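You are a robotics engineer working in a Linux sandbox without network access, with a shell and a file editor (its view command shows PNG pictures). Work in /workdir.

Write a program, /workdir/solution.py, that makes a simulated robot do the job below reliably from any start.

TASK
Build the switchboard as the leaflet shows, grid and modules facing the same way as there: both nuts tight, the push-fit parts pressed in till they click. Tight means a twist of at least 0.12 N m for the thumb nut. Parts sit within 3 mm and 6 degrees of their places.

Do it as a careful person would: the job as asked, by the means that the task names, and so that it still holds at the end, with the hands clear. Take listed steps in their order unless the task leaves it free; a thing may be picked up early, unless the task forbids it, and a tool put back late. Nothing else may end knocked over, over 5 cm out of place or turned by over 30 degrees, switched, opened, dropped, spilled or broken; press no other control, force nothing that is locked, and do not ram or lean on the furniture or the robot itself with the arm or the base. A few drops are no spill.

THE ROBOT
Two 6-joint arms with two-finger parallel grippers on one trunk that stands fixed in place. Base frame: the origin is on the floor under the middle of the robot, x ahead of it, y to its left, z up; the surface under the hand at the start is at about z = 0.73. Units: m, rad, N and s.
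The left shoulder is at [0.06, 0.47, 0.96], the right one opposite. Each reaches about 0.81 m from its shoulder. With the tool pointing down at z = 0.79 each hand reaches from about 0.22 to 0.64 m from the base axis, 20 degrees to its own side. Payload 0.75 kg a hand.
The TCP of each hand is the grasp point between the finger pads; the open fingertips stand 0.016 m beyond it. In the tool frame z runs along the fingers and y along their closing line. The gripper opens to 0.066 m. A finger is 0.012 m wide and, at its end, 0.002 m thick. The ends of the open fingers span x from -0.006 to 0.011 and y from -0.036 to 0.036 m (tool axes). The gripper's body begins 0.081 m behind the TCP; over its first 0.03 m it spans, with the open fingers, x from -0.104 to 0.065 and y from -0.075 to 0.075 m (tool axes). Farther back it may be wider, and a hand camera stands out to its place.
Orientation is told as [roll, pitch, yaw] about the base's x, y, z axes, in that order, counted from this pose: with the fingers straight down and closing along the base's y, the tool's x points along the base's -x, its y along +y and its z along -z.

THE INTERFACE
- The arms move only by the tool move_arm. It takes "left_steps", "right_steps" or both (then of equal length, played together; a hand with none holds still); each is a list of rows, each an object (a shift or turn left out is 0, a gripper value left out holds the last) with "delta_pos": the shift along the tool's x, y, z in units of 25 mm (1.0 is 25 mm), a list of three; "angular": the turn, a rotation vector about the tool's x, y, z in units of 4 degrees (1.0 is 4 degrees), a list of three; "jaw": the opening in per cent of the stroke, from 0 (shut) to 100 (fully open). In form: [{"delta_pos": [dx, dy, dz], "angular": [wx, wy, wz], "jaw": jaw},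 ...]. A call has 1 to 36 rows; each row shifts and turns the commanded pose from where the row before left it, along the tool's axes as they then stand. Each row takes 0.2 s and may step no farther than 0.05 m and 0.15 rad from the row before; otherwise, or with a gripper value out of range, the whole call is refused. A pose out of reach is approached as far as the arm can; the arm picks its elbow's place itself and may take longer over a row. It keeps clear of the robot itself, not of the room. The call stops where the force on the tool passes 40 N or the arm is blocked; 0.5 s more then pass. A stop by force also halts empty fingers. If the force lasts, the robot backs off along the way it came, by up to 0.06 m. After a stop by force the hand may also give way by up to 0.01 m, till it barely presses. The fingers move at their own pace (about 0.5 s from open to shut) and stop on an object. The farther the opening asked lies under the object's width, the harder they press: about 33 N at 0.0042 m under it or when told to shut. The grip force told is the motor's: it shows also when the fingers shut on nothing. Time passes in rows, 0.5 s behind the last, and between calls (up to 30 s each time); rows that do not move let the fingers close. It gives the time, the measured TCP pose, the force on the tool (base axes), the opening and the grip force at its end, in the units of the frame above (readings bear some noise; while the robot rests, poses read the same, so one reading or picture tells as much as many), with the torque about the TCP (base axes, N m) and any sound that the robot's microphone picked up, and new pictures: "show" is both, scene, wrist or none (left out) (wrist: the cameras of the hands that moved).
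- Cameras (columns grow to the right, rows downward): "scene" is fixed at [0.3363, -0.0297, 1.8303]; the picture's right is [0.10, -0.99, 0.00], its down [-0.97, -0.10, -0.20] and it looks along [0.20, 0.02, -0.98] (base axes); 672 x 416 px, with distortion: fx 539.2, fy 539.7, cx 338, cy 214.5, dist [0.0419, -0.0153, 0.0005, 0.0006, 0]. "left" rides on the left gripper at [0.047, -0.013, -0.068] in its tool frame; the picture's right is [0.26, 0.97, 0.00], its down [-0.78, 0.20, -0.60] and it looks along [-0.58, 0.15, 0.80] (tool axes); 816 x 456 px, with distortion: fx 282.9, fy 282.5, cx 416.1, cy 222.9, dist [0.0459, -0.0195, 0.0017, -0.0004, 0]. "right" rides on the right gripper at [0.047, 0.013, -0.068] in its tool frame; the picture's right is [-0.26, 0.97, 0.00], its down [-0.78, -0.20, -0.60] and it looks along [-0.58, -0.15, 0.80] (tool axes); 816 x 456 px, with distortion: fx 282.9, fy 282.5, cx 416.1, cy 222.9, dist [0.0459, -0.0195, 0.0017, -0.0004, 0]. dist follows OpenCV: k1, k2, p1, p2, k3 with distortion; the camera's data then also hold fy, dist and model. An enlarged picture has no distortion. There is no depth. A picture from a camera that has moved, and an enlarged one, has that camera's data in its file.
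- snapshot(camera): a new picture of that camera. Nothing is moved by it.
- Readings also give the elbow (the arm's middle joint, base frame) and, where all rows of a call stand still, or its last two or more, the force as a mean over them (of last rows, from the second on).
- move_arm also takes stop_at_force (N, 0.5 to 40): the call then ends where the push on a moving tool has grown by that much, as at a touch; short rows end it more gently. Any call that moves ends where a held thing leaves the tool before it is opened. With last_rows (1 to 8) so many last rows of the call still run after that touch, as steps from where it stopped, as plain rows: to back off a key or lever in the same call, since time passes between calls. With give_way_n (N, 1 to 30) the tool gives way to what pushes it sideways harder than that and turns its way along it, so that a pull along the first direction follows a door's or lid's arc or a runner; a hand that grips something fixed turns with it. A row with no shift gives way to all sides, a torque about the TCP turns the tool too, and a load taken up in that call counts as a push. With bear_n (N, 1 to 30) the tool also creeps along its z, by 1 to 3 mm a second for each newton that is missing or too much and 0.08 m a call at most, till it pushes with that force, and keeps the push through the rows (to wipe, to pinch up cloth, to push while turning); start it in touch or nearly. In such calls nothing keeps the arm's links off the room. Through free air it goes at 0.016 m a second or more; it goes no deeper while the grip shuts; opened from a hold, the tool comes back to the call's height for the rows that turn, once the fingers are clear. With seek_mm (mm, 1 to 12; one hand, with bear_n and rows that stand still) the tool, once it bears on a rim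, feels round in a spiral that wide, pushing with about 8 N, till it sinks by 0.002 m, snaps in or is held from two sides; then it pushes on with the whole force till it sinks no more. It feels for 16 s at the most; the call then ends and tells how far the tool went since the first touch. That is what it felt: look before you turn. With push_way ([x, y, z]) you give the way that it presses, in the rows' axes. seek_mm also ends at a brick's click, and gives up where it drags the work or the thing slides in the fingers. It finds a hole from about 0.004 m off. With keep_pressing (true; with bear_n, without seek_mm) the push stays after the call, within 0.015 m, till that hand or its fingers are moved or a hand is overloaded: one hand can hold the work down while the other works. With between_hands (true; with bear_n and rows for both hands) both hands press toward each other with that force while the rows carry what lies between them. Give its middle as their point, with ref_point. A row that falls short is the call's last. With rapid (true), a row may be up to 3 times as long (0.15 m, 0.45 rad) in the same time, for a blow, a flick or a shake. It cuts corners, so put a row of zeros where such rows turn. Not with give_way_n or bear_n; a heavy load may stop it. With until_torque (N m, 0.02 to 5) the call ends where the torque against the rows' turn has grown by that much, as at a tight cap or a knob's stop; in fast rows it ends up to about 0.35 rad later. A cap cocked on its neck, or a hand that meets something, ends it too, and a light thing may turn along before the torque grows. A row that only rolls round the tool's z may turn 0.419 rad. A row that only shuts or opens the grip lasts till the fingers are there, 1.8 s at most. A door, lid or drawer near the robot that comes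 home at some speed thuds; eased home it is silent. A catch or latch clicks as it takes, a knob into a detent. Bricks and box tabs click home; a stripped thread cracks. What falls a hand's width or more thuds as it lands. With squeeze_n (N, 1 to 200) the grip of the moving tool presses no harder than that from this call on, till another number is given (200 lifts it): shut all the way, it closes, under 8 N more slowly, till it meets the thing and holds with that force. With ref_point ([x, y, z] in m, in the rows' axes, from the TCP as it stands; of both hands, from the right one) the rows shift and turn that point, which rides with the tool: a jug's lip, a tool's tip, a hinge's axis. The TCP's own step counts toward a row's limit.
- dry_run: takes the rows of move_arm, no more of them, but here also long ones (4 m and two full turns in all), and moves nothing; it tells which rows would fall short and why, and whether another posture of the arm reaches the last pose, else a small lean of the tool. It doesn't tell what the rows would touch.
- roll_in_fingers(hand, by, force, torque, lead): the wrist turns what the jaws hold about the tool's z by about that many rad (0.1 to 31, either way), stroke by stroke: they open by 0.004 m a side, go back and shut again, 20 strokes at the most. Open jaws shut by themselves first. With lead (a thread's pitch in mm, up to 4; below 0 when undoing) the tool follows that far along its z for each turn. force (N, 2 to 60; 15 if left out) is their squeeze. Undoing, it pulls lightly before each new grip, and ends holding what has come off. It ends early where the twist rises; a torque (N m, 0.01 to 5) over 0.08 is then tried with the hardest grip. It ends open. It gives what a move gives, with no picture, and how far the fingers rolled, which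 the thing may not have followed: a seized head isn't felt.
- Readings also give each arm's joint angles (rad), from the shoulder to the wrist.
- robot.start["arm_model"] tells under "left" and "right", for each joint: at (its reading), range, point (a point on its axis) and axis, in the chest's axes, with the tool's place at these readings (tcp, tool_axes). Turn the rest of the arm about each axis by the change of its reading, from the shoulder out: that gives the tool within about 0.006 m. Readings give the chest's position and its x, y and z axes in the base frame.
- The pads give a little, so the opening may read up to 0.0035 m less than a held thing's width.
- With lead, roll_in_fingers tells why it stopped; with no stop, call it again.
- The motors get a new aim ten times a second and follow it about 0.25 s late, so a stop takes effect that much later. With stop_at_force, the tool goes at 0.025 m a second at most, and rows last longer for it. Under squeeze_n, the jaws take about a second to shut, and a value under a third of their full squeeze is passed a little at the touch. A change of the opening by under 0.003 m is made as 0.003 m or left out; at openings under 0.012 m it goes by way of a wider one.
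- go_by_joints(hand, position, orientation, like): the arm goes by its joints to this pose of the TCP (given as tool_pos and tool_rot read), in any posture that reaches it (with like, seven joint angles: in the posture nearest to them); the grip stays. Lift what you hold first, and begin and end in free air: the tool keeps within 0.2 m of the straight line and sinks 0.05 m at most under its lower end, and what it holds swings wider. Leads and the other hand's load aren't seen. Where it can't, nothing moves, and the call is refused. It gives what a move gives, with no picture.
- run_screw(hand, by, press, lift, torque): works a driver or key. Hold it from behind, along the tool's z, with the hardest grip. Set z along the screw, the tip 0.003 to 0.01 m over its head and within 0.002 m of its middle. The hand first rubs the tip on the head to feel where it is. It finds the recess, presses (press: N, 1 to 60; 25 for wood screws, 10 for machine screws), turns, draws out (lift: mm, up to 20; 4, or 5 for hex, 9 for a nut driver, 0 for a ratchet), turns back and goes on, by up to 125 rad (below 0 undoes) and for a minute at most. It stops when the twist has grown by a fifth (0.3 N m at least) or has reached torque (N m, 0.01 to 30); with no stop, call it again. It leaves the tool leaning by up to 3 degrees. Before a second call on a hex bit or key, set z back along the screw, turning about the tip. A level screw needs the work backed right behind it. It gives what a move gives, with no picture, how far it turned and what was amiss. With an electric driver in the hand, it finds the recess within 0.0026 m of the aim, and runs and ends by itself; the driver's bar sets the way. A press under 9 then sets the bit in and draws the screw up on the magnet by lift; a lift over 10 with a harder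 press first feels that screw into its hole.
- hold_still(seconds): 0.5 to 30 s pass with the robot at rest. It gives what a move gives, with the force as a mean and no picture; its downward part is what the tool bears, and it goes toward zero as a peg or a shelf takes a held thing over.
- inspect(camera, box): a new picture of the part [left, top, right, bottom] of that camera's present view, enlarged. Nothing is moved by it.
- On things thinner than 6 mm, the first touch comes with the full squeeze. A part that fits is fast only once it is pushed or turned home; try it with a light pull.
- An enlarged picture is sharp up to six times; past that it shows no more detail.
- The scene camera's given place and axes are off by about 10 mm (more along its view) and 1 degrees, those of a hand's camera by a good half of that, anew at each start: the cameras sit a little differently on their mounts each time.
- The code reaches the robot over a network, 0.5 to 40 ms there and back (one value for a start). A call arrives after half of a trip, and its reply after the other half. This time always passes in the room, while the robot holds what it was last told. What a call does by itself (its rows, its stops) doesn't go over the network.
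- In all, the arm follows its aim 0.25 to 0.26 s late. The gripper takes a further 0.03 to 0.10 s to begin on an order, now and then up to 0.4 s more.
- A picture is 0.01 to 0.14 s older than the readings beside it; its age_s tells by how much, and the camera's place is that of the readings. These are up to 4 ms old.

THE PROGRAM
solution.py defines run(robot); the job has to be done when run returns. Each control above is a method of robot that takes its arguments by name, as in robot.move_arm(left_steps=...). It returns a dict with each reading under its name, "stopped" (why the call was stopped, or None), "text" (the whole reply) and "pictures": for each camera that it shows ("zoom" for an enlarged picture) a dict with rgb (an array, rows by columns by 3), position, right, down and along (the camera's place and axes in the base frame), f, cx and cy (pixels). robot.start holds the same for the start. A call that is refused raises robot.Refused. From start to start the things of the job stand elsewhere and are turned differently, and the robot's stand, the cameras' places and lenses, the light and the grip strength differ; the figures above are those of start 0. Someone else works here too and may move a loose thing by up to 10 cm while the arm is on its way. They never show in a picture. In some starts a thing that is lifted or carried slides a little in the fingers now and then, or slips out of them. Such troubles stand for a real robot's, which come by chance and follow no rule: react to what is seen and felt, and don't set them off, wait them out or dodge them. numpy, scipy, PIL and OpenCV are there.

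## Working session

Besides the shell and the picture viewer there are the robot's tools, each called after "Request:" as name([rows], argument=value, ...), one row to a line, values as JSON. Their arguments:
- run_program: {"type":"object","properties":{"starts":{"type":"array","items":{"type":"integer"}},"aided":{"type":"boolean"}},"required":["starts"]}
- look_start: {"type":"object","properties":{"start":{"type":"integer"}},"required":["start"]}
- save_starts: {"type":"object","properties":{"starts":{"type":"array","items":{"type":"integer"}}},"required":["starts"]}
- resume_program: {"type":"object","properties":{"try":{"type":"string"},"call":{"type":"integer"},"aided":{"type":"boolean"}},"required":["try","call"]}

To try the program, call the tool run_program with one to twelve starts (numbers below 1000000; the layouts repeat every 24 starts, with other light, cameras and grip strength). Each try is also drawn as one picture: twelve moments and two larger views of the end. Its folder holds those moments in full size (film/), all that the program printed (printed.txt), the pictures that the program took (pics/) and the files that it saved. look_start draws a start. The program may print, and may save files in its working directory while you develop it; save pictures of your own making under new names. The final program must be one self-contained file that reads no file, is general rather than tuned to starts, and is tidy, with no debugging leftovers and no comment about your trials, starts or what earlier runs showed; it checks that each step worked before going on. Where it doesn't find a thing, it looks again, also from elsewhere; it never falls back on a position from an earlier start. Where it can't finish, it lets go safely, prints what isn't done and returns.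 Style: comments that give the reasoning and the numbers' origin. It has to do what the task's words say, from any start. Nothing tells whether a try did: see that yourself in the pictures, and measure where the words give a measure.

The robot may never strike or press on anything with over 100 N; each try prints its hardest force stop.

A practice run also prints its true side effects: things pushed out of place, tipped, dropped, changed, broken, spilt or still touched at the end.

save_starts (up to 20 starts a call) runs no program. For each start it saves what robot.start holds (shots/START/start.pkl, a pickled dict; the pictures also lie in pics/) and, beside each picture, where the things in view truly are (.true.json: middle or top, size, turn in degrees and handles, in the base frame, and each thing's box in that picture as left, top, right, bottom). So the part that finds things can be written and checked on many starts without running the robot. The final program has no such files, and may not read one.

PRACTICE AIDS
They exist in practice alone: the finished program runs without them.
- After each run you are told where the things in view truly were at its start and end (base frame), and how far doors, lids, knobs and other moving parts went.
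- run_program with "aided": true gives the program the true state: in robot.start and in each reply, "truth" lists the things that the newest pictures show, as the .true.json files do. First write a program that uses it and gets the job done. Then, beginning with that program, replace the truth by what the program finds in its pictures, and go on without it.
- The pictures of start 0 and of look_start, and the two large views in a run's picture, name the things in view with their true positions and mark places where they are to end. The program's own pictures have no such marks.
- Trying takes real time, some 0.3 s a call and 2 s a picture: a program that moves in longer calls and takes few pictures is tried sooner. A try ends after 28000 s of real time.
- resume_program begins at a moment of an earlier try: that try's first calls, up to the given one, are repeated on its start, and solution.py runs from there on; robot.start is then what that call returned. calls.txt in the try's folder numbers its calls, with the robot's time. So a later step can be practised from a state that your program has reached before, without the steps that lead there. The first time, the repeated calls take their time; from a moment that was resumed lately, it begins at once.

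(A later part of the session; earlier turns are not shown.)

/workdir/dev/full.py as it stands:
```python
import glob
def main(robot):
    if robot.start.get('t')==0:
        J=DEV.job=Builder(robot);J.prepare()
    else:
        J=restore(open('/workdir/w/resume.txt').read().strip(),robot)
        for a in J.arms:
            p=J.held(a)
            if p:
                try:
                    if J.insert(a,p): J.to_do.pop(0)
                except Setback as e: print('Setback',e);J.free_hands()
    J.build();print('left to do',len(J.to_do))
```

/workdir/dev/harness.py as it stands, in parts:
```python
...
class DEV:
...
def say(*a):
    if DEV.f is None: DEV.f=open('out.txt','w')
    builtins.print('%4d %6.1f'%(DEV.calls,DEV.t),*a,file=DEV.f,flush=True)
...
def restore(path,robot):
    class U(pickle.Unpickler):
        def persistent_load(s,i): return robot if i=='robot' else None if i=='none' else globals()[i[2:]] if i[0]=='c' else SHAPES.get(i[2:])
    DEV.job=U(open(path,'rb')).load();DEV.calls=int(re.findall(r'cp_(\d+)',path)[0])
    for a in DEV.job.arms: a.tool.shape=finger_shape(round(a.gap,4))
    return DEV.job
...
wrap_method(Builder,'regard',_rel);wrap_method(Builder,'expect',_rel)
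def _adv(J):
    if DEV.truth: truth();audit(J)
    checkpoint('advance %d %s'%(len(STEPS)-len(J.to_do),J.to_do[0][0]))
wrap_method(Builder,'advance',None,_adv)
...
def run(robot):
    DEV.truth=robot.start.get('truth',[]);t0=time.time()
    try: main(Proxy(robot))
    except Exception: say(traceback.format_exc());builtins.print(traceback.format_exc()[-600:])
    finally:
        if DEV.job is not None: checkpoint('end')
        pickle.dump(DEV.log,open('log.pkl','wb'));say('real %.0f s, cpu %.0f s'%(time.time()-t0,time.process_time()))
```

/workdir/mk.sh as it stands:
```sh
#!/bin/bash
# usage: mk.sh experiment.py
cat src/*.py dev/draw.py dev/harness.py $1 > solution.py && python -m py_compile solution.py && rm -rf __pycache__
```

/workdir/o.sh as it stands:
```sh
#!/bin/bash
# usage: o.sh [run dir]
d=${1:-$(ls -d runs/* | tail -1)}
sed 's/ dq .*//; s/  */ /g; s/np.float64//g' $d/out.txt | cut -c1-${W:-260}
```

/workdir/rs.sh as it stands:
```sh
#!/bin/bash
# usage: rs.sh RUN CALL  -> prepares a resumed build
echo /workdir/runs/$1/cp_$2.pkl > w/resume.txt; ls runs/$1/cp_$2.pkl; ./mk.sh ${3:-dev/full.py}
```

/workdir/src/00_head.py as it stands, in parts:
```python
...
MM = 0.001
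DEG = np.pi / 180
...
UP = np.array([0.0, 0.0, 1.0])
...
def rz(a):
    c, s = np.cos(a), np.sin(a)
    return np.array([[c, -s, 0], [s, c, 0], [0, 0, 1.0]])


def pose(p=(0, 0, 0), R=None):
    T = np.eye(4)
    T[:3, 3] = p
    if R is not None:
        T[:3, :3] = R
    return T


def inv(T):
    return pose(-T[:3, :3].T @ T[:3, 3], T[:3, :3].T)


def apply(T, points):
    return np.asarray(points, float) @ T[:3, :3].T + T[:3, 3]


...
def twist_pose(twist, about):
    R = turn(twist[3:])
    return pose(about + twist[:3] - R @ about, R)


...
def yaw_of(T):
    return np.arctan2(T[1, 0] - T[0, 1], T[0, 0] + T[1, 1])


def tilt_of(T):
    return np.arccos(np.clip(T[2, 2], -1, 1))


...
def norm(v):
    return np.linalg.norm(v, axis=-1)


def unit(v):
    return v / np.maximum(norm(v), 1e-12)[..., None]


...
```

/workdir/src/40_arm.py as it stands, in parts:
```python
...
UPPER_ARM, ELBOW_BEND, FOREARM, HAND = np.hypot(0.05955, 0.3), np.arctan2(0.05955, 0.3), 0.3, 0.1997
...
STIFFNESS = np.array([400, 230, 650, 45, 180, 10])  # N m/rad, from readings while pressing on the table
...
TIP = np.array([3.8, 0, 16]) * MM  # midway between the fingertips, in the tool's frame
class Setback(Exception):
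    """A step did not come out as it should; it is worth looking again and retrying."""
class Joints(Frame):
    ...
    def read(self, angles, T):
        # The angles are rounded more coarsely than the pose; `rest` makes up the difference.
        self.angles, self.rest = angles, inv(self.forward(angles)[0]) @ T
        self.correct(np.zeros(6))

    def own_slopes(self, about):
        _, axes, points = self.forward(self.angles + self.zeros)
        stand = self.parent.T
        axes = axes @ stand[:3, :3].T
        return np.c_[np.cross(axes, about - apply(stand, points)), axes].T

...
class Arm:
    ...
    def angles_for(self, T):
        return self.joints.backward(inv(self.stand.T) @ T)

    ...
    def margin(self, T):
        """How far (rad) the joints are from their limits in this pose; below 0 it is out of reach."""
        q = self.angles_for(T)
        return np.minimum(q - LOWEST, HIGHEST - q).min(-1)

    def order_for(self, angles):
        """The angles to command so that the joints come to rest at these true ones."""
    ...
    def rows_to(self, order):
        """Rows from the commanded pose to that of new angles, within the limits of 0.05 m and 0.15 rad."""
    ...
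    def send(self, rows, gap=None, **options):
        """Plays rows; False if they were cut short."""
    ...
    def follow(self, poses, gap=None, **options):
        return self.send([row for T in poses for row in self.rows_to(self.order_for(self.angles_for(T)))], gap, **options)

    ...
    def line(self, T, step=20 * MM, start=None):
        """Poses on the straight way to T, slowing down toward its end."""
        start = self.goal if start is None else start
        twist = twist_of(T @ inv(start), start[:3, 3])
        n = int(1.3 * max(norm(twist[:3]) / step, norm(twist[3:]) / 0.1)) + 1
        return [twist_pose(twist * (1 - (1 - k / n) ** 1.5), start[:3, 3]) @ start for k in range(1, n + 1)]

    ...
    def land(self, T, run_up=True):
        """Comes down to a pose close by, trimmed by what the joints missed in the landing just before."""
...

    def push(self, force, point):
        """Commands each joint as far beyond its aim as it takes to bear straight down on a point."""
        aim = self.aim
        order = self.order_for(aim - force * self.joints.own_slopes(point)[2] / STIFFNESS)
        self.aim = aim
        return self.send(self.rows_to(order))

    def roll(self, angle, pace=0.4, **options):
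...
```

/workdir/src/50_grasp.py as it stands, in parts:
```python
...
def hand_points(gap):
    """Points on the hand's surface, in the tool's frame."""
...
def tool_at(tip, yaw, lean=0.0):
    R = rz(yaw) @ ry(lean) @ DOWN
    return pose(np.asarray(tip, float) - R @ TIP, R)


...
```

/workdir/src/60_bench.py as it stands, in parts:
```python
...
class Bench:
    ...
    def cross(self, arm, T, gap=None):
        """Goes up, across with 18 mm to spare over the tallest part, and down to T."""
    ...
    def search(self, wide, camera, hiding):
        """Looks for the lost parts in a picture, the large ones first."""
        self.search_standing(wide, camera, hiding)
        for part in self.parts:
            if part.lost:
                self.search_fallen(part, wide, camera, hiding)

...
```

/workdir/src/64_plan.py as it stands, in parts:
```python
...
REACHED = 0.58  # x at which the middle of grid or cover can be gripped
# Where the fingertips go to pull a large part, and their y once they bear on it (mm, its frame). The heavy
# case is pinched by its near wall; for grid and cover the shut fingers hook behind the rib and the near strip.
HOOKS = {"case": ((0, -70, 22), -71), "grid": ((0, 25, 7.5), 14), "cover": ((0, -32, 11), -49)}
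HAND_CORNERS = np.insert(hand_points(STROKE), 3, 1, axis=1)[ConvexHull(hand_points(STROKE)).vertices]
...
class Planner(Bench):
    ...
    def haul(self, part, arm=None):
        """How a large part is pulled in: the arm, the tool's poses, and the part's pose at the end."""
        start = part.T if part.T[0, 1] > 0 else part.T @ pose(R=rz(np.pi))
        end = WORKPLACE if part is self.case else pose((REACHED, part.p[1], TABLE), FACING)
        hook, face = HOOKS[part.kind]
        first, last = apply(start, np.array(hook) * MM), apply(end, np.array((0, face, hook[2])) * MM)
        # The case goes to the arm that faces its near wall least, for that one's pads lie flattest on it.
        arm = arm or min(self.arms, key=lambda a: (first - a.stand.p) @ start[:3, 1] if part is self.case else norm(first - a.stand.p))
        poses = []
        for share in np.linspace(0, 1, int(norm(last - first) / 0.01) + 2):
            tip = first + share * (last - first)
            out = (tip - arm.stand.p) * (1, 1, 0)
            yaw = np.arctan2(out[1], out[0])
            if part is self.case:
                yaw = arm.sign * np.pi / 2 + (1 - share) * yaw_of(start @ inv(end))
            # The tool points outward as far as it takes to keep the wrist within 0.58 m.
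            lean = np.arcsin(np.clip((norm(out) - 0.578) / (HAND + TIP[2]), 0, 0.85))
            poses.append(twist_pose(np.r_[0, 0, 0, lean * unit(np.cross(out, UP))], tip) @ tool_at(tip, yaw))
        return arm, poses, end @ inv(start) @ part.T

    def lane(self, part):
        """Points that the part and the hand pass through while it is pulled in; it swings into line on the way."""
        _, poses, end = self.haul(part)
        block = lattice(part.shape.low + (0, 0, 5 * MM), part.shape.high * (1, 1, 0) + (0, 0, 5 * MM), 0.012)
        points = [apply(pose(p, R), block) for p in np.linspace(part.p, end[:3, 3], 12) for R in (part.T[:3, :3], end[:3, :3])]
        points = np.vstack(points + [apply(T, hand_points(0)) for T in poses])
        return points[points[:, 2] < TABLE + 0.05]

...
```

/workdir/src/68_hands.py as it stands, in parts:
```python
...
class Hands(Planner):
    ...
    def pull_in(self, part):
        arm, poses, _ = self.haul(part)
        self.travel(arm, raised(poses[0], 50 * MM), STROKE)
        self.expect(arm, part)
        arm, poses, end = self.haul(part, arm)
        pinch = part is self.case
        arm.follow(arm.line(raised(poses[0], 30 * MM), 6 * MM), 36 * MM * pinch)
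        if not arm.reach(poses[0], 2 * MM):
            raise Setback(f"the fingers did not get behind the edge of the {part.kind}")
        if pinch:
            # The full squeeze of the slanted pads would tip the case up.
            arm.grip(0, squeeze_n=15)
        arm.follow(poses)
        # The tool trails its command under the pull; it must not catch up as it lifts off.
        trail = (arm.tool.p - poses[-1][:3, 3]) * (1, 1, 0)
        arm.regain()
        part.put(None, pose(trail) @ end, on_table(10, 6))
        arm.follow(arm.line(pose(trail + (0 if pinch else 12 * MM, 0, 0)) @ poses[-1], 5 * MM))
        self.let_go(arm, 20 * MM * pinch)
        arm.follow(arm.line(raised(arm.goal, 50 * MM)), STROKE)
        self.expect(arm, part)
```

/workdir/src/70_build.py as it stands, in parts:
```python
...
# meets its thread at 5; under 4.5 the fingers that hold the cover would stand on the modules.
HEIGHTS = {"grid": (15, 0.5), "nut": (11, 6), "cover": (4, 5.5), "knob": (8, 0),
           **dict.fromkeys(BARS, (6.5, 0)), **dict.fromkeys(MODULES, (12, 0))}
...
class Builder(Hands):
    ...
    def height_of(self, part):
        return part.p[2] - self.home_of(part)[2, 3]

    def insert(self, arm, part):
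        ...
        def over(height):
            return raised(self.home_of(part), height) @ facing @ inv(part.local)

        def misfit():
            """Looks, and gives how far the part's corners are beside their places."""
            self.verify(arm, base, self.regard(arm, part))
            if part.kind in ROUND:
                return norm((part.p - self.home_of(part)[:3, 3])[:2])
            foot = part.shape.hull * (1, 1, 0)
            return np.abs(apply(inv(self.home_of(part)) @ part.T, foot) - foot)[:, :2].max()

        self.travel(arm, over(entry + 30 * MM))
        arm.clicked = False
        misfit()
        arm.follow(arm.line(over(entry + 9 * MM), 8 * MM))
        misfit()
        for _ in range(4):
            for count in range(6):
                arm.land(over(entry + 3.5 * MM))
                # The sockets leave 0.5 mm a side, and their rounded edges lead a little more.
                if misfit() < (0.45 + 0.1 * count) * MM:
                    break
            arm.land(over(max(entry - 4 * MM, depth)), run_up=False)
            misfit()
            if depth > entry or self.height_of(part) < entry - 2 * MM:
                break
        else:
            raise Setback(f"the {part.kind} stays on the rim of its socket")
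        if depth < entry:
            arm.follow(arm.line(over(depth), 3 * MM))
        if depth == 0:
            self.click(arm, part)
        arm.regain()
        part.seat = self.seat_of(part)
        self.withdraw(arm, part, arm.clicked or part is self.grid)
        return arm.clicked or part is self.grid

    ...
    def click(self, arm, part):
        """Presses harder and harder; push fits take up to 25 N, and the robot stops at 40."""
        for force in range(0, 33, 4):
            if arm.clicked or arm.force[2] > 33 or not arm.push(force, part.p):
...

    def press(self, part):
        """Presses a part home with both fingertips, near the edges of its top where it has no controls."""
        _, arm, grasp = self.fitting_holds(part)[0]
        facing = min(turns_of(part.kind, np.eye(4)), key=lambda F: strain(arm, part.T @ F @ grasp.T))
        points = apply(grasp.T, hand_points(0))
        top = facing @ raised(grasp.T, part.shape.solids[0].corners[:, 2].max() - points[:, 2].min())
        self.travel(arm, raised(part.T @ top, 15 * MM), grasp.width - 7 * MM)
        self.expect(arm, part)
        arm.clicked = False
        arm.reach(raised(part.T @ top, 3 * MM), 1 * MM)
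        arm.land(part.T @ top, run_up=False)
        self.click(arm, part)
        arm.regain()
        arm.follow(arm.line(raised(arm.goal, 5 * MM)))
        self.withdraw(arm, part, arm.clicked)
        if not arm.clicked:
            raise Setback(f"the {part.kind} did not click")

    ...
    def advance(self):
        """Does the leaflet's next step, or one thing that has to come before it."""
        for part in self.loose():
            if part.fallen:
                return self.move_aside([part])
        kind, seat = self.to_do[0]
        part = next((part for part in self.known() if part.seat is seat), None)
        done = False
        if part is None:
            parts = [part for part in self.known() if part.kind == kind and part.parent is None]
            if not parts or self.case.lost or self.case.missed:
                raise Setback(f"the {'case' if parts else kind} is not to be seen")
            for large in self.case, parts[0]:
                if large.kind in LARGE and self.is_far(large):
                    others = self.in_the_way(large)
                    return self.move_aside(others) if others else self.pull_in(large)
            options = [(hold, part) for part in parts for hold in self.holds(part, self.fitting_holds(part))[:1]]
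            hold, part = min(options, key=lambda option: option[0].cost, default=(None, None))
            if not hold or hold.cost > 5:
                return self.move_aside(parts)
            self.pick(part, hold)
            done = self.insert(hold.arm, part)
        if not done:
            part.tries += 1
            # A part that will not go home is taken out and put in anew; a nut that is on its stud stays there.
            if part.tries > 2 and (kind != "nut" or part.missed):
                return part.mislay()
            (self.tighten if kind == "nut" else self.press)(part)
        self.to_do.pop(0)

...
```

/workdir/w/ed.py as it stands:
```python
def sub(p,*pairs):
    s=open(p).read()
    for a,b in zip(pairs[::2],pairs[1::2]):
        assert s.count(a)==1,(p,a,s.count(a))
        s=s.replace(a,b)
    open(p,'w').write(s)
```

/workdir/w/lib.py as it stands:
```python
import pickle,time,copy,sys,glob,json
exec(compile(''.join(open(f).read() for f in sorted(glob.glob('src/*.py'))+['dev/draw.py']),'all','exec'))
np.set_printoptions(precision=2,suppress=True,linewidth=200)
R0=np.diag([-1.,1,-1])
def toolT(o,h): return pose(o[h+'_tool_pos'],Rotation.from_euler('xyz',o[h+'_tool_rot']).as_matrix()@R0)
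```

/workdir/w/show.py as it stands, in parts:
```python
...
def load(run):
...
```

```bash
cd /workdir && sed -n '470,474p' runs/034_start54/calls.txt | cut -c1-400; cat > w/ld.py <<'EOF'
import os,sys,glob
os.chdir('/workdir/w')
src=''.join(open(f).read() for f in sorted(glob.glob('/workdir/src/*.py')))+open('/workdir/dev/draw.py').read()+open('/workdir/dev/harness.py').read()
exec(compile(src,'sol','exec'))
print=builtins.print
def cp(run,call): return restore('/workdir/runs/%s/cp_%d.pkl'%(run.replace('_','_start'),call),None)
EOF
cat > w/t.py <<'EOF'
exec(open('/workdir/w/ld.py').read())
J=cp('034_54',467)
arm,poses,end=J.haul(J.grid)
for T in poses[::3]: print(arm.angles_for(T),arm.margin(T),tilt_of(T)/DEG)
print(arm.joints.zeros)
st=pickle.load(open(glob.glob('/workdir/shots/*/start.pkl')[0],'rb'))
print([j['range'] for j in st['arm_model']['left']['joints']] if 'joints' in st['arm_model']['left'] else st['arm_model']['left'])
EOF
python w/t.py
```

```text
470 449.1 s move_arm
471 450.9 s move_arm
472 452.6 s move_arm
473 456.5 s move_arm
474 456.5 s snapshot
[ 0.34  1.24  0.72 -0.    0.36  0.  ] -0.06109726601506171 132.84041366725327
[ 0.36  1.19  0.75 -0.    0.55  0.  ] -0.007030681916455839 142.54581419049285
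[ 0.37  1.15  0.76 -0.    0.73  0.  ] 0.027574049167626846 151.07392596744876
[ 0.39  1.13  0.76 -0.    0.88  0.  ] 0.05005653109087915 158.9000944479886
[ 0.41  1.12  0.76 -0.    1.02  0.  ] 0.06397907375813072 166.28059208395038
[ 0.43  1.11  0.76 -0.    1.16  0.  ] 0.07125099047221051 173.37851432419424
[-0.01 -0.    0.    0.03 -0.04 -0.03]
{'at': [0.89815, 0.25272, 0.0, 1.29922, 0.00192, 1.60169, 0.89535], 'range': [[-3.05433, 3.05433], [-1.81514, 1.22173], [0.0, 0.0], [0.03491, 3.10669], [-3.05433, 3.05433], [-1.8326, 2.19911], [-3.05433, 3.05433]], 'point': [[0.06, 0.47, -0.0481], [0.06, 0.47, 0.0], [0.06, 0.47, 0.0], [0.1427, 0.3662, 0.2756], [0.2673, 0.2098, 0.2794], [0.3296, 0.1316, 0.2812], [0.3286, 0.1325, 0.1765]], 'axis': [[0.0, 0.0, -1.0], [0.7821, 0.6231, 0.0], [0.0, 0.0, 0.0], [0.7821, 0.6231, 0.0], [-0.623, 0.782, -0.0188], [0.7822, 0.6231, -0.0019], [0.009, -0.0083, 0.9999]], 'slides': [False, False, False, False, False, False, False], 'tcp': [0.3278, 0.1333, 0.0815], 'tool_axes': [[-1.0, 0.0019, 0.0083], [0.0019, 1.0, 0.0083], [-0.0082, 0.0083, -0.9999]]}
```

```bash
cd /workdir && cat > w/lands.py <<'EOF'
import re,glob,sys,numpy as np
np.set_printoptions(precision=2,suppress=True,linewidth=200)
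for d in sorted(glob.glob('/workdir/runs/%s_*'%sys.argv[1])):
    L=open(d+'/out.txt').read().split('\n');out=[];cur=None
    for l in L:
        if '##' in l:
            if cur and cur[1]: out.append(cur)
            cur=[l.split('##')[1].split()[1][0]+l.split('##')[1].split()[2][:3],[]] if '## insert' in l else None
        elif cur and ' land ' in l:
            cur[1].append(np.array(re.search(r'miss \[(.*?)\]',l).group(1).split(),float))
    print(d[-8:],' '.join('%s:%d/%.1f'%(k,len(m),np.sqrt(np.mean([np.sum(x[:2]**2) for x in m[1:]])) if len(m)>1 else 0) for k,m in out))
EOF
python w/lands.py 034
```

```text
_start48 lred:6/0.9 rbla:2/0.8
_start49 lred:4/0.6 rbla:3/0.3 lgri:5/0.9 rnut:2/0.2 rnut:5/0.8 lout:2/0.1 lout:5/0.6 rreg:2/0.7 lswi:3/0.6 lswi:2/0.4 lswi:4/0.6 lswi:5/0.6 rpil:4/0.9 rfus:2/0.5 rcov:3/0.4
_start50 lred:6/0.8 rbla:3/0.4 lgri:4/0.7 rnut:2/0.2 rnut:6/1.1 lout:5/1.5 lout:2/0.9 rreg:2/0.4 lswi:3/0.5 lswi:3/0.5 lswi:4/0.5 lswi:2/0.2 rpil:6/0.9 rfus:2/0.2 rcov:7/1.1
_start51 lred:2/0.4 rbla:4/0.5 lgri:3/0.6 rnut:4/0.6 rnut:2/0.1 lout:2/0.7 lout:5/0.8 rreg:2/0.3 lswi:2/0.9 lswi:2/1.1 lswi:3/0.6 lswi:5/1.2 rpil:2/0.7 rfus:4/0.8 rcov:2/0.4
_start52 lred:2/0.2 rbla:3/0.3 lgri:3/1.3 rnut:4/0.5 rnut:4/0.6 lout:3/0.7 lout:7/0.8 rreg:2/0.6 lswi:2/0.9 lswi:2/0.4 lswi:2/0.5 lswi:4/0.7 rpil:10/1.2 rfus:4/0.7 rcov:6/0.7
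_start53 lred:2/0.1 rbla:4/0.7 lgri:2/0.2 rnut:3/0.4 rnut:4/0.7 lout:4/0.8 lout:2/0.6 rreg:4/0.6 lswi:2/0.4 lswi:2/0.3 lswi:3/0.4 lswi:3/0.4 rpil:7/1.2 rfus:3/0.4 rcov:4/0.3
_start54 lred:3/0.4 rbla:6/0.9
_start55 lred:4/0.6 rbla:5/0.7 lgri:3/0.6 rnut:2/0.8 rnut:3/0.3 lout:2/0.8 lout:6/1.3 rreg:4/0.6 lswi:3/0.6 lswi:6/0.7 lswi:2/0.4 lswi:3/0.3 rpil:6/1.1 rfus:3/0.7 rcov:6/0.5
```

```bash
cd /workdir && W=150 ./o.sh runs/034_start49 | awk '/## insert .*cover/{f=1} f' | grep -E 'REL|TRUTH|land|PRINT' | head -24; for s in 51 52 53 55; do echo; W=150 ./o.sh runs/034_start$s | awk '/## insert .*cover/{f=1} f' | grep -E 'REL cover|TRUTH cover|heard' | grep -B2 -m1 TRUTH; done
```

```text
1231 1290.2 REL cover [-0.8 0.7 34.1 0.4 0.2 -0.1]
1233 1291.9 REL cover [-0.5 -0.8 12.8 -0. 0.2 0.2]
1236 1294.8 land r tip [346.9 -9.4 59.9] miss [-0.2 -0.1 -0.5 0.2 -0.1 0.1] F [0.7 0.6 0.5] trim [0. 0. 0. 0. 0. 0.]
1237 1294.8 REL cover [0.2 0. 7. 0.1 0.3 0.2]
1240 1297.8 land r tip [347. -9.1 60.7] miss [ 0. 0. 0.3 -0.1 -0.2 -0.1] F [0.8 0.1 0.9] trim [ 0. 0.1 0.3 -0.1 0. -0.1]
1241 1297.8 REL cover [-0. 0.2 8. 0.2 -0.1 -0.1]
1243 1299.9 land r tip [347.4 -8.7 59.3] miss [ 0.4 0.4 0.8 0. -0.2 -0.1] F [1.2 0.5 2.1] trim [-0.1 0. -0. -0.1 0.1 -0. ]
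1244 1299.9 REL cover [-0.4 0.5 6.7 0.1 -0. -0.2]
1249 1304.4 REL cover [-0.2 0.9 3.6 -0.1 -0.3 -0.1]
1249 1304.4 TRUTH cover plate [0.348, -0.006, 0.78] -91.0 0 [0.77, 0.791]
1251 1307.0 REL cover [-0.2 0.9 3.6 -0.1 -0.2 -0.1]
1253 1309.0 land r tip [347.8 -8.8 65.2] miss [-0.1 0.6 0.7 0.3 -0.3 -0.2] F [1. 0. 1.] trim [0. 0. 0. 0. 0. 0.]
1255 1310.8 land r tip [348. -8.9 61.8] miss [ 0.1 0.5 0.3 0.1 -0.1 0.3] F [-3.2 -4.9 1.9] trim [ 0. -0.3 -0.4 -0.2 0.2 0.1]
1270 1322.5 REL cover [-0.4 0.9 3.6 -0.2 -0.3 -0. ]
1270 1322.5 TRUTH cover plate [0.348, -0.006, 0.78] -91.0 0 [0.77, 0.791]
1270 1322.5 PRINT Setback: the cover did not click.
1279 1334.9 REL cover [-0.8 1.1 3.5 -0.2 -0.3 -0.1]
1281 1337.0 land r tip [348.5 -8.4 65.5] miss [ 0.5 0.2 1.1 0.1 -0.3 0.2] F [0.6 1. 0.8] trim [0. 0. 0. 0. 0. 0.]
1284 1339.6 land r tip [348.4 -8.4 64.1] miss [ 0.4 0.3 -0.2 0.1 0.2 -0.3] F [-0.4 1.1 0.7] trim [-0.3 -0.1 -0.7 -0.1 0.2 -0.1]
1286 1341.3 land r tip [348.7 -9. 62. ] miss [ 0.7 -0.4 0.7 -0.1 -0. -0.2] F [1. 1. 5.] trim [-0.5 -0.3 -0.5 -0.1 0.1 0. ]
1301 1352.9 REL cover [-0.3 0.8 3.7 -0.3 -0.2 -0. ]
1301 1352.9 TRUTH cover plate [0.348, -0.006, 0.78] -91.0 0 [0.77, 0.791]
1301 1352.9 PRINT Setback: the cover did not click.
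1320 1402.4 PRINT Setback: the cover cannot be gripped where it lies.

1154 1154.8 REL cover [ 0.6 -0.4 5.3 -0.1 -0.1 0.2]
1159 1159.5 REL cover [ 0.2 0.2 1.4 -0.3 -0.5 -0.1]
1159 1159.5 TRUTH cover plate [0.357, 0.008, 0.778] -91.0 0 [0.767, 0.789]

1302 1294.7 REL cover [-0.5 -0.4 6.9 0.2 0.1 0.2]
1307 1299.4 REL cover [-0. 0.5 2.8 -0.3 -0.9 0.1]
1307 1299.4 TRUTH cover plate [0.352, 0.01, 0.779] -89.0 1 [0.767, 0.791]

1158 1190.5 REL cover [ 0.2 0. 6.7 0.1 -0.1 0. ]
1163 1195.5 REL cover [ 0.3 -0.6 1.5 0.5 -0.5 -0.1]
1163 1195.5 TRUTH cover plate [0.357, -0.022, 0.778] -88.0 0 [0.767, 0.789]

1099 1147.5 REL cover [ 0.3 0.5 5.5 -0.3 -0.1 -0.2]
1104 1152.3 REL cover [ 0.3 0.6 1.5 -0.5 -0.5 0.1]
1104 1152.3 TRUTH cover plate [0.355, 0.0, 0.778] -91.0 0 [0.767, 0.789]
```

```bash
cd /workdir && cat w/show.py | head -40; ls runs/034_start49/v1[23]*.jpg | xargs -n1 basename | tr '\n' ' '
```

```text
# usage: show.py run call[,call..] [cols] [zoom x0 y0 x1 y1]
exec(open('w/lib.py').read())
def load(run):
    return pickle.load(open(f'runs/{run}/log.pkl','rb'))
def getpic(run,l):
    pic=Picture.__new__(Picture);pic.__dict__.update(l['pic']);pic.blurs={}
    pic.rgb=cv2.imread(f'runs/{run}/v%04d.jpg'%l['call'])[:,:,::-1].astype(np.float32);return pic
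def drawn(run,l,k=1,raw=False):
    pic=getpic(run,l)
    B=[(SHAPES[n],T) for n,T,s in l['parts'] if n];F=[(finger_shape(l['gap']),l['tool'])] if l['gap'] is not None else []
    im=cv2.resize((255*(pic.rgb/255)**.8).astype(np.uint8)[:,:,::-1],None,fx=k,fy=k,interpolation=cv2.INTER_CUBIC)
    if not raw:
        for i,b in enumerate(B): overlay(pic,Edges(pic,*b,B[:i]+B[i+1:]+F),k=k,im=im)
    return im
if __name__=='__main__':
    run=sys.argv[1];L={l['call']:l for l in load(run) if 'pic' in l};cs=sys.argv[2].split(',')
    n=int(sys.argv[3]) if len(sys.argv)>3 else min(2,len(cs))
    k=float(sys.argv[4]) if len(sys.argv)>4 else 1
    ims=[drawn(run,L[int(c.rstrip('r'))],k,c.endswith('r')) for c in cs]
    if len(sys.argv)>5:
        x0,y0,x1,y1=[int(int(v)*k) for v in sys.argv[5:9]];ims=[i[y0:y1,x0:x1] for i in ims]
    ims=[cv2.putText(cv2.resize(i,ims[0].shape[1::-1]),c,(4,16),0,.5,(0,255,255)) for i,c in zip(ims,cs)]
    cv2.imwrite('w/a.png',tile(ims,n))
v1202.jpg v1212.jpg v1215.jpg v1216.jpg v1219.jpg v1221.jpg v1229.jpg v1231.jpg v1233.jpg v1237.jpg v1241.jpg v1244.jpg v1249.jpg v1251.jpg v1270.jpg v1275.jpg v1276.jpg v1279.jpg v1301.jpg v1306.jpg v1307.jpg v1310.jpg v1311.jpg v1316.jpg v1317.jpg v1319.jpg v1325.jpg v1326.jpg v1329.jpg v1330.jpg v1333.jpg v1334.jpg v1337.jpg v1338.jpg v1341.jpg v1342.jpg v1345.jpg v1346.jpg v1349.jpg v1350.jpg 
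```

```bash
cd /workdir && cat > w/e.py <<'EOF'
exec(open('/workdir/w/ed.py').read())
sub('/workdir/src/40_arm.py','''    def push(self, force, point):
        """Commands each joint as far beyond its aim as it takes to bear straight down on a point."""
        aim = self.aim
        order = self.order_for(aim - force * self.joints.own_slopes(point)[2] / STIFFNESS)
        self.aim = aim
        return self.send(self.rows_to(order))
''','''    def push(self, force, point, shifts=(0 * UP,)):
        """Commands each joint as far beyond its aim as it takes to bear straight down on a point, also while shifting."""
        aim, goal, beyond = self.aim, self.goal, -force * self.joints.own_slopes(point)[2] / STIFFNESS
        rows = [row for shift in shifts for row in self.rows_to(self.order_for(self.angles_for(pose(shift) @ goal) + beyond))]
        self.aim = aim
        return self.send(rows)
''')
sub('/workdir/src/70_build.py','''        arm.land(part.T @ top, run_up=False)
        self.click(arm, part)
''','''        arm.land(part.T @ top, run_up=False)
        # Rubbed round in a widening spiral under a light touch, a part that rests on a rim drops in.
        spiral = [rz(k * np.pi / 4)[:, 0] * (2 + part.tries) * MM * min(k / 16, 1, (26 - k) / 2) for k in range(27)]
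        arm.push(4, part.p, spiral)
        self.click(arm, part)
''','''        for _ in range(4):
            for count in range(6):
                arm.land(over(entry + 3.5 * MM))
                # The sockets leave 0.5 mm a side, and their rounded edges lead a little more.
                if misfit() < (0.45 + 0.1 * count) * MM:
                    break
            arm.land(over(max(entry - 4 * MM, depth)), run_up=False)
            misfit()
            if depth > entry or self.height_of(part) < entry - 2 * MM:
                break
        else:
            raise Setback(f"the {part.kind} stays on the rim of its socket")
        if depth < entry:
            arm.follow(arm.line(over(depth), 3 * MM))
''','''        for _ in range(4):
            for count in range(8):
                arm.land(over(depth if depth > entry else entry + 3.5 * MM))
                # The sockets leave 0.5 mm a side, and their rounded edges lead a little more.
                if misfit() < (0.45 + 0.08 * count) * MM:
                    break
            if depth > entry:
                break
            arm.land(over(entry - 4 * MM), run_up=False)
            misfit()
            if self.height_of(part) < entry - 2 * MM:
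                arm.follow(arm.line(over(depth), 3 * MM))
                break
        else:
            raise Setback(f"the {part.kind} stays on the rim of its socket")
''','"cover": (4, 5.5)','"cover": (4, 6)','''            # A part that will not go home is taken out and put in anew; a nut that is on its stud stays there.
            if part.tries > 2 and (kind != "nut" or part.missed):''','''            # A part that will not go home is taken out and put in anew; nuts and cover stay while they are in place.
            if part.tries > 2 and (kind not in ("nut", "cover") or part.missed):''')
sub('/workdir/src/64_plan.py','''# Where the fingertips go to pull a large part, and their y once they bear on it (mm, its frame). The heavy
# case is pinched by its near wall; for grid and cover the shut fingers hook behind the rib and the near strip.
HOOKS = {"case": ((0, -70, 22), -71), "grid": ((0, 25, 7.5), 14), "cover": ((0, -32, 11), -49)}''',
'''# Where the fingertips go to pull a large part, and their y once they bear on it (mm, its frame). The heavy
# case is pinched by its near wall; for grid and cover both fingers hook behind the near strip.
HOOKS = {"case": ((0, -70, 22), -71), "grid": ((0, -42, 0.8), -50), "cover": ((0, -36, 11), -50)}''',
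'''            yaw = np.arctan2(out[1], out[0])
            if part is self.case:
                yaw = arm.sign * np.pi / 2 + (1 - share) * yaw_of(start @ inv(end))
            # The tool points outward as far as it takes to keep the wrist within 0.58 m.
            lean = np.arcsin(np.clip((norm(out) - 0.578) / (HAND + TIP[2]), 0, 0.85))
            poses.append(twist_pose(np.r_[0, 0, 0, lean * unit(np.cross(out, UP))], tip) @ tool_at(tip, yaw))
''','''            yaw = (1 - share) * yaw_of(start @ inv(end)) + arm.sign * np.pi / 2 * pinch
            # The tool points outward as far as it takes to keep the wrist within 0.58 m; that lowers the tips' near corners.
            way = unit(out) if pinch else rz(yaw)[:, 0]
            slant = np.clip((norm(out) - 0.578) / (HAND + TIP[2]) / (way @ unit(out)), 0, 0.85)
            lean = np.r_[UP * 5 * MM * slant, np.arcsin(slant) * np.cross(way, UP)]
            poses.append(twist_pose(lean, tip) @ tool_at(tip, yaw))
''','''        hook, face = HOOKS[part.kind]
''','''        (hook, face), pinch = HOOKS[part.kind], part is self.case
''','''@ start[:3, 1] if part is self.case else norm''','''@ start[:3, 1] if pinch else norm''')
sub('/workdir/src/68_hands.py','''6 * MM), 36 * MM * pinch)''','''6 * MM), 36 * MM)''')
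sub('/workdir/src/64_plan.py','apply(T, hand_points(0)) for T in poses','apply(T, hand_points(36 * MM)) for T in poses')
EOF
python w/e.py; cat > w/t.py <<'EOF'
exec(open('/workdir/w/ld.py').read())
J=cp('034_54',467)
for p in J.grid,J.cover:
  arm,poses,end=J.haul(p);print(p.p)
  for T in poses[::4]: print(arm.angles_for(T),arm.margin(T),180-tilt_of(T)/DEG,apply(T,TIP)*1e3)
EOF
python w/t.py; ls runs/034_start49/cp_12*; ls runs/034_start50/cp_12*; ./rs.sh 034_start54 467
```

```text
[0.72 0.22 0.73]
[ 0.45  1.17  0.74 -0.32  0.8   0.66] 0.01062711687657103 29.21483905782307 [680.53 222.02 733.11]
[ 0.45  1.14  0.76 -0.17  0.97  0.55] 0.04467845751109256 18.217430167732743 [642.9  222.41 732.27]
[ 0.45  1.12  0.76 -0.07  1.14  0.48] 0.06070371734947688 7.878337929317496 [605.26 222.79 731.42]
[ 0.45  1.08  0.85 -0.    1.22  0.46] 0.10357907497642316 0.0 [567.63 223.17 730.77]
[ 0.48  0.94  1.14 -0.    1.07  0.48] 0.24484413040234476 0.0 [530.   223.55 730.8 ]
[ 0.7  -0.25  0.73]
[ 0.41  1.13  0.75 -0.23  0.89  0.58] 0.0469973399296677 24.035024485218855 [ 669.02 -243.63  742.8 ]
[ 0.4   1.11  0.76 -0.1   1.08  0.48] 0.07167489703940477 12.669190273344697 [ 629.3  -244.2   741.93]
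[ 0.4   1.1   0.77 -0.01  1.25  0.43] 0.07904983871944493 1.8384136639627116 [ 589.58 -244.77  741.06]
[0.42 0.96 1.05 0.01 1.13 0.43] 0.22079246738553504 0.0 [ 549.86 -245.33  740.97]
runs/034_start49/cp_1200.pkl
runs/034_start49/cp_1217.pkl
runs/034_start49/cp_1229.pkl
runs/034_start49/cp_1277.pkl
runs/034_start50/cp_1209.pkl
runs/034_start50/cp_1221.pkl
runs/034_start50/cp_1285.pkl
runs/034_start54/cp_467.pkl
```

```bash
cd /workdir && cat > rs.sh <<'EOF'
#!/bin/bash
# usage: [X=exp.py] rs.sh RUN_START:CALL[:steps] ...  -> prepares resumed builds
rm -f w/resume.txt
for a in "$@"; do IFS=: read r c n <<< "$a"; f=/workdir/runs/${r/_/_start}/cp_$c.pkl; ls $f; echo $f ${n:-99} >> w/resume.txt; done
./mk.sh ${X:-dev/full.py}
EOF
cat >> dev/harness.py <<'EOF'
class Enough(Exception): pass
def resumed(robot):
    L=[l.split() for l in open('/workdir/w/resume.txt')]
    f,n=min(L,key=lambda l:abs(max(a.reply['t'] for a in restore(l[0],robot).arms)-robot.start['t']))
    J=restore(f,robot);DEV.until=len(J.to_do)-int(n);say('resumed',f);return J
EOF
python - <<'EOF'
exec(open('/workdir/w/ed.py').read())
sub('/workdir/dev/harness.py','''def _adv(J):
''','''def _adv(J):
    if len(J.to_do)<=getattr(DEV,'until',-1): raise Enough
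''','''    except Exception: say(traceback''','''    except Enough: print('enough')
    except Exception: say(traceback''')
sub('/workdir/dev/full.py',"J=restore(open('/workdir/w/resume.txt').read().strip(),robot)","J=resumed(robot)")
EOF
./rs.sh 034_54:467:1 034_49:1277:1 034_50:1285:1
```

```text
/workdir/runs/034_start54/cp_467.pkl
/workdir/runs/034_start49/cp_1277.pkl
/workdir/runs/034_start50/cp_1285.pkl
```

Request:
resume_program(try="034_start49", call=1277, aided=true)

```text
start 49: the program ran to its end; ended at 1365 s after 33 calls; force stops 0; side effects: none; picture: runs/035_start49/film.png
truly, at the start (base frame, m): switchboard case middle [0.62, -0.018, 0.755], turned -80.0 degrees; module grid middle [0.709, 0.222, 0.737], turned -87.0 degrees; red terminal bar middle [0.455, 0.025, 0.738], turned -93.0 degrees; black terminal bar middle [0.48, -0.054, 0.738], turned -89.0 degrees; thumb nut middle [0.402, -0.033, 0.735], turned -102.0 degrees; thumb nut middle [0.571, -0.285, 0.735], turned -65.0 degrees; pilot module middle [0.442, -0.166, 0.746], turned -102.0 degrees; switch module middle [0.473, 0.18, 0.747], turned -92.0 degrees; switch module middle [0.522, 0.299, 0.747], turned -61.0 degrees; fan regulator middle [0.553, -0.189, 0.749], turned -92.0 degrees; fuse module middle [0.507, -0.307, 0.746], turned -97.0 degrees; switch module middle [0.576, 0.216, 0.747], turned -112.0 degrees; outlet module middle [0.399, 0.182, 0.745], turned -125.0 degrees; outlet module middle [0.444, 0.106, 0.745], turned -83.0 degrees; switch module middle [0.557, 0.13, 0.747], turned -93.0 degrees; regulator knob middle [0.481, -0.254, 0.737], turned -81.0 degrees
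truly, at the end (base frame, m): switchboard case middle [0.347, -0.007, 0.755], turned -91.0 degrees; module grid middle [0.347, -0.006, 0.773], turned -91.0 degrees; red terminal bar middle [0.375, -0.008, 0.748], turned -91.0 degrees; thumb nut middle [0.346, -0.093, 0.775], turned -103.0 degrees; pilot module middle [0.383, 0.055, 0.774], turned -90.0 degrees; switch module middle [0.313, 0.057, 0.775], turned -91.0 degrees; switch module middle [0.382, 0.03, 0.775], turned -91.0 degrees; fan regulator middle [0.381, -0.033, 0.777], turned -91.0 degrees; fuse module middle [0.381, -0.069, 0.775], turned -91.0 degrees; switch module middle [0.311, -0.068, 0.775], turned -91.0 degrees; outlet module middle [0.311, -0.03, 0.773], turned -91.0 degrees; outlet module middle [0.312, 0.019, 0.773], turned -91.0 degrees; switch module middle [0.382, 0.004, 0.775], turned -91.0 degrees; regulator knob middle [0.471, -0.155, 0.737], turned -79.0 degrees; cover plate middle [0.347, -0.007, 0.777], turned -91.0 degrees
enough
```

Request:
resume_program(try="034_start54", call=467, aided=true)

```text
start 54: the program ran to its end; ended at 506 s after 69 calls; force stops 0; side effects: none; picture: runs/036_start54/film.png
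truly, at the start (base frame, m): switchboard case middle [0.628, -0.015, 0.755], turned -85.0 degrees; module grid middle [0.72, 0.224, 0.737], turned -88.0 degrees; red terminal bar middle [0.486, 0.022, 0.738], turned -118.0 degrees; black terminal bar middle [0.45, -0.08, 0.738], turned -96.0 degrees; thumb nut middle [0.411, -0.014, 0.735], turned -85.0 degrees; thumb nut middle [0.396, -0.139, 0.735], turned -93.0 degrees; pilot module middle [0.549, -0.287, 0.746], turned -72.0 degrees; switch module middle [0.482, 0.209, 0.747], turned -89.0 degrees; switch module middle [0.569, 0.264, 0.747], turned -64.0 degrees; fan regulator middle [0.581, -0.196, 0.749], turned -89.0 degrees; fuse module middle [0.566, -0.338, 0.746], turned -109.0 degrees; switch module middle [0.578, 0.205, 0.747], turned -87.0 degrees; outlet module middle [0.399, 0.266, 0.745], turned -116.0 degrees; outlet module middle [0.455, 0.142, 0.745], turned -101.0 degrees; switch module middle [0.539, 0.158, 0.747], turned -84.0 degrees; regulator knob middle [0.446, -0.214, 0.737], turned -85.0 degrees
truly, at the end (base frame, m): switchboard case middle [0.351, -0.003, 0.755], turned -89.0 degrees; module grid middle [0.351, -0.002, 0.773], turned -89.0 degrees; red terminal bar middle [0.379, -0.002, 0.748], turned -89.0 degrees; black terminal bar middle [0.323, -0.003, 0.748], turned -89.0 degrees; thumb nut middle [0.389, -0.199, 0.735], turned -55.0 degrees; thumb nut middle [0.396, -0.139, 0.735], turned -93.0 degrees; pilot module middle [0.549, -0.287, 0.746], turned -72.0 degrees; switch module middle [0.449, 0.161, 0.747], turned -31.0 degrees; switch module middle [0.449, 0.342, 0.747], turned -30.0 degrees; fan regulator middle [0.581, -0.196, 0.749], turned -89.0 degrees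; fuse module middle [0.566, -0.338, 0.746], turned -109.0 degrees; switch module middle [0.548, 0.42, 0.747], turned 59.0 degrees; outlet module middle [0.399, 0.266, 0.745], turned -116.0 degrees; outlet module middle [0.368, 0.181, 0.745], turned -30.0 degrees; switch module middle [0.289, 0.222, 0.747], turned 31.0 degrees; regulator knob middle [0.446, -0.214, 0.737], turned -85.0 degrees
enough
```

```bash
cd /workdir && W=150 ./o.sh runs/035_start49 | grep -E 'tip|REL|heard' | head -14; W=150 ./o.sh runs/036_start54 | awk '/## pull_in/{f=1} f' | head -18; for s in 49 50 51 52 54; do echo "-- $s"; W=130 ./o.sh runs/034_start$s | grep -B2 PRINT | grep -B2 -E 'not where|get round|should be' | head -8; done
```

```text
1282 1335.6 r 19 tip [348.6 -8.1 77.6] err [ 0.4 0.5 1.2 -0. -0.2 0.2] F [ 0.9 -0.1 1.5] Tz -0.01 gap 17.3
1283 1335.6 REL cover [-0.8 1.1 3.4 -0.3 -0.3 -0.1]
1285 1337.6 land r tip [348.5 -8. 65.7] miss [ 0.4 0.6 1.4 0. -0.2 0.1] F [0.1 0.3 2.3] trim [0. 0. 0. 0. 0. 0.]
1288 1340.2 land r tip [348.6 -9.3 63.1] miss [ 0.5 -0.7 -1.2 0.1 -0.2 -0. ] F [0.4 2.1 1.5] trim [-0.3 -0.4 -0.8 -0. 0.1 -0.1]
1291 1342.8 land r tip [348.3 -8.5 65. ] miss [ 0.2 0.1 0.7 -0.2 0. -0.2] F [0.2 1. 1.4] trim [-0.5 0. -0.1 -0.1 0.2 -0. ]
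1293 1344.6 land r tip [348.8 -8.5 61.7] miss [ 0.7 0.1 0.4 0. -0.1 -0.2] F [0.5 0.3 1.5] trim [-0.7 -0. -0.5 0.1 0.2 0.1]
1294 1350.6 r 27 tip [349.7 -9.7 59.5] err [ 2.3 -1.1 -1.3 -0.4 -0.2 -0.4] F [3.9 4. 1.5] Tz 0.01 gap 17.3
1295 1351.3 r 1 tip [348.4 -8.6 60.2] err [ 0.9 0.1 -0.6 -0. -0.2 -0.2] F [ 3.8 4.1 -1.2] Tz 0.03 gap 17.3
1296 1352.0 r 1 tip [348.4 -9. 59.6] err [ 1. -0.3 -1.2 -0. -0.2 -0.2] F [-0.7 -1.7 4.3] Tz 0.04 gap 17.3
1297 1352.8 r 1 tip [348.5 -8.8 59.4] err [ 1. -0.1 -1.4 -0. -0.2 -0.3] F [ 1.1 -1.5 11.7] Tz 0.03 gap 17.3
1298 1353.5 r 1 tip [348.6 -8.8 59.3] err [ 1.1 -0.1 -1.5 -0. -0.2 -0.3] F [-0.3 -2.6 14.6] Tz 0.01 gap 17.3
1299 1354.2 r 1 tip [348.6 -8.8 59.3] err [ 1.2 -0.2 -1.5 -0.1 -0.2 -0.2] F [-1.8 -3. 17.1] Tz 0.05 gap 17.3
1300 1355.0 move_arm {} | None | heard: snap
1300 1355.0 r 1 tip [348.7 -9. 58.1] err [ 1.2 -0.4 -2.7 -0.3 -0.1 -0.2] F [-0.9 -5.5 20.1] Tz 0.05 gap 17.3
 476 446.5 ## pull_in grid@(722,223)
 477 451.3 l 19 tip [679.9 221.5 52.8] err [-0.6 -0.6 -0.3 -0.2 0. 0.1] F [ 1.9 -1.8 0.5] Tz 0.02 gap 65.8
 478 451.3 look [ 0. 0.2 0.3 -0. 0. 0. ] gri:83
 479 452.9 l 5 tip [679.6 220.9 32.3] err [-0.9 -1.1 -0.8 -0.1 0.1 -0. ] F [-0.6 0.3 1.1] Tz 0.02 gap 36.0
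 481 454.7 land l tip [680.4 221.4 3.5] miss [-0. -0.6 0.4 0.2 0.2 0.1] F [-6. 2.8 2. ] trim [0. 0. 0. 0. 0. 0.]
 482 458.6 l 17 tip [531.4 222.5 4.5] err [ 1.4 -1. 3.7 -0.4 -0.5 0.2] F [ 4.8 -2.6 0. ] Tz -0.03 gap 35.7
 484 460.7 l 4 tip [544.7 222.3 4.6] err [ 1.3 -0.3 3.8 -0.3 -0.4 0. ] F [-6.2 3.3 3.5] Tz 0.02 gap 36.0
 485 461.4 move_arm {'squeeze_n': 200} | None | 
 485 461.4 l 1 tip [544.7 222.3 4.5] err [ 1.3 -0.3 3.8 -0.3 -0.5 0.1] F [-6.6 3.1 4.9] Tz 0.08 gap 36.0
 486 462.9 l 5 tip [545.8 222.7 43.6] err [ 2.4 0. 2.8 -0.1 -0.5 -0.1] F [ 0.2 -1.1 -1.6] Tz 0.03 gap 36.0
 487 464.2 l 4 tip [544.6 222.9 93. ] err [ 1.3 0.2 2.2 0. -0.2 -0.3] F [-0.4 0.3 -1.5] Tz 0.01 gap 65.8
 488 464.2 look [ 0.2 -0. 0.2 -0. 0. -0. ] gri:72 swi:76 swi:88
 488 464.2 ## survey
 489 467.6 l 13 tip [331.4 489.6 139.6] err [ 1.4 -0.4 -0.4 0. 0.1 -0.4] F [ 3.4 0.4 -0.3] Tz -0.07 gap 65.8
 491 467.6 look [-0.1 -0. -0. 0. -0. -0. ] cas:86 out:94 swi:92 red:96 bla:93 kno:81 nut:88 nut:91
 492 467.6 look [ 0. -0.1 0. 0. 0. -0. ] gri:82 out:96 out:98 swi:86 swi:95 swi:93
 493 467.6 look [-0. 0. 0. -0. -0. 0.] cov:86 reg:95 pil:83 kno:76
 494 467.6 look [-0. -0. -0. 0. -0. -0.] cov:89 reg:89 pil:76 fus:91
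-- 49
 262 272.6 look [ 0.2 0.1 -0.1 -0. 0. -0. ] cas:51 reg:96 pil:92 bla:1 kno:95 nut:81
 262 272.6 look [ 0.1 0. -0. -0. 0. -0. ] cas:50 reg:96 pil:92 bla:12 kno:95 nut:81
 262 272.6 PRINT Setback: the black bar is not where it was.
-- 50
 456 425.2 look [ 0. -0.2 -0. -0. 0. -0. ] cas:81 gri:85 nut:1
 456 425.2 look [-0. -0. 0. -0. 0. 0.] cas:81 gri:86 nut:5
 456 425.2 PRINT Setback: the nut is not where it was.
--
 637 626.6 land l tip [352.2 68.6 44.2] miss [ 1.1 -0.1 0.5 0.1 -0.3 0.1] F [ 1. -0.2 1.3] trim [ 0.8 0.8 0.1 0.2 -0.1 0. ]
 640 629.1 land l tip [350. 71.4 41.1] miss [-1.1 2.8 -2.6 0.2 0.2 -0.2] F [-1.8 2.6 1.1] trim [ 0.1 0.9 -0.2 0.1 0. -0. ]
 640 629.1 PRINT Setback: the fingers did not get round the nut.
-- 51
 711 739.6 move_arm {} | stopped in row 4 (left hand): the held thing left the tool; the commanded pose is now the measured one | 
 712 740.3 l 4 tip [454.2 288.8 38.5] err [ 0. -0.2 0. -0. -0. -0.1] F [-2.1 1.2 -0.9] Tz 0.01 gap 0.0
 712 740.3 PRINT Setback: the outlet is not in the fingers as it should be.
-- 52
 209 210.4 look [-0.3 -0.1 0. 0. 0.1 -0.1] cas:74 cov:53 out:92 reg:68 red:1
 209 210.4 look [ 0. 0. 0. -0. 0. -0.] cas:74 cov:55 out:92 reg:66 red:5
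 209 210.4 PRINT Setback: the red bar is not where it was.
--
 417 397.1 look [ 0.1 -0.1 -0.2 0. 0. 0. ] gri:90 swi:55
 417 397.1 look [0. 0. 0. 0. 0. 0.] gri:90 swi:44
 417 397.1 PRINT Setback: the switch is not where it was.
-- 54
```

Request:
resume_program(try="034_start50", call=1285, aided=true)

```text
start 50: the program ran to its end; ended at 1326 s after 63 calls; force stops 0; side effects: none; picture: runs/037_start50/film.png
truly, at the start (base frame, m): switchboard case middle [0.652, -0.022, 0.755], turned -79.0 degrees; module grid middle [0.702, 0.277, 0.737], turned -90.0 degrees; red terminal bar middle [0.505, 0.12, 0.738], turned -89.0 degrees; black terminal bar middle [0.524, -0.116, 0.738], turned -94.0 degrees; thumb nut middle [0.407, -0.042, 0.735], turned -87.0 degrees; thumb nut middle [0.373, -0.073, 0.735], turned -108.0 degrees; pilot module middle [0.59, -0.268, 0.746], turned -81.0 degrees; switch module middle [0.47, 0.214, 0.747], turned -128.0 degrees; switch module middle [0.566, 0.27, 0.747], turned -78.0 degrees; fan regulator middle [0.539, -0.195, 0.749], turned -78.0 degrees; fuse module middle [0.503, -0.33, 0.746], turned -97.0 degrees; switch module middle [0.591, 0.212, 0.747], turned -89.0 degrees; outlet module middle [0.4, 0.187, 0.745], turned -61.0 degrees; outlet module middle [0.434, 0.096, 0.745], turned -71.0 degrees; switch module middle [0.592, 0.134, 0.747], turned -119.0 degrees; regulator knob middle [0.45, -0.189, 0.737], turned -116.0 degrees
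truly, at the end (base frame, m): switchboard case middle [0.351, -0.012, 0.755], turned -90.0 degrees; module grid middle [0.352, -0.011, 0.773], turned -90.0 degrees; red terminal bar middle [0.379, -0.012, 0.748], turned -90.0 degrees; thumb nut middle [0.351, 0.074, 0.775], turned 110.0 degrees; thumb nut middle [0.352, -0.098, 0.775], turned -98.0 degrees; pilot module middle [0.387, 0.051, 0.774], turned -90.0 degrees; switch module middle [0.387, 0.0, 0.775], turned -91.0 degrees; switch module middle [0.387, 0.025, 0.775], turned -91.0 degrees; fan regulator middle [0.387, -0.037, 0.777], turned -90.0 degrees; fuse module middle [0.387, -0.074, 0.775], turned -90.0 degrees; switch module middle [0.317, 0.051, 0.775], turned -90.0 degrees; outlet module middle [0.317, -0.036, 0.773], turned -90.0 degrees; outlet module middle [0.317, 0.013, 0.773], turned -90.0 degrees; switch module middle [0.317, -0.074, 0.775], turned -90.0 degrees; regulator knob middle [0.45, -0.189, 0.737], turned -116.0 degrees; cover plate middle [0.351, -0.012, 0.777], turned -90.0 degrees
Setback: the cover did not click.
enough
```

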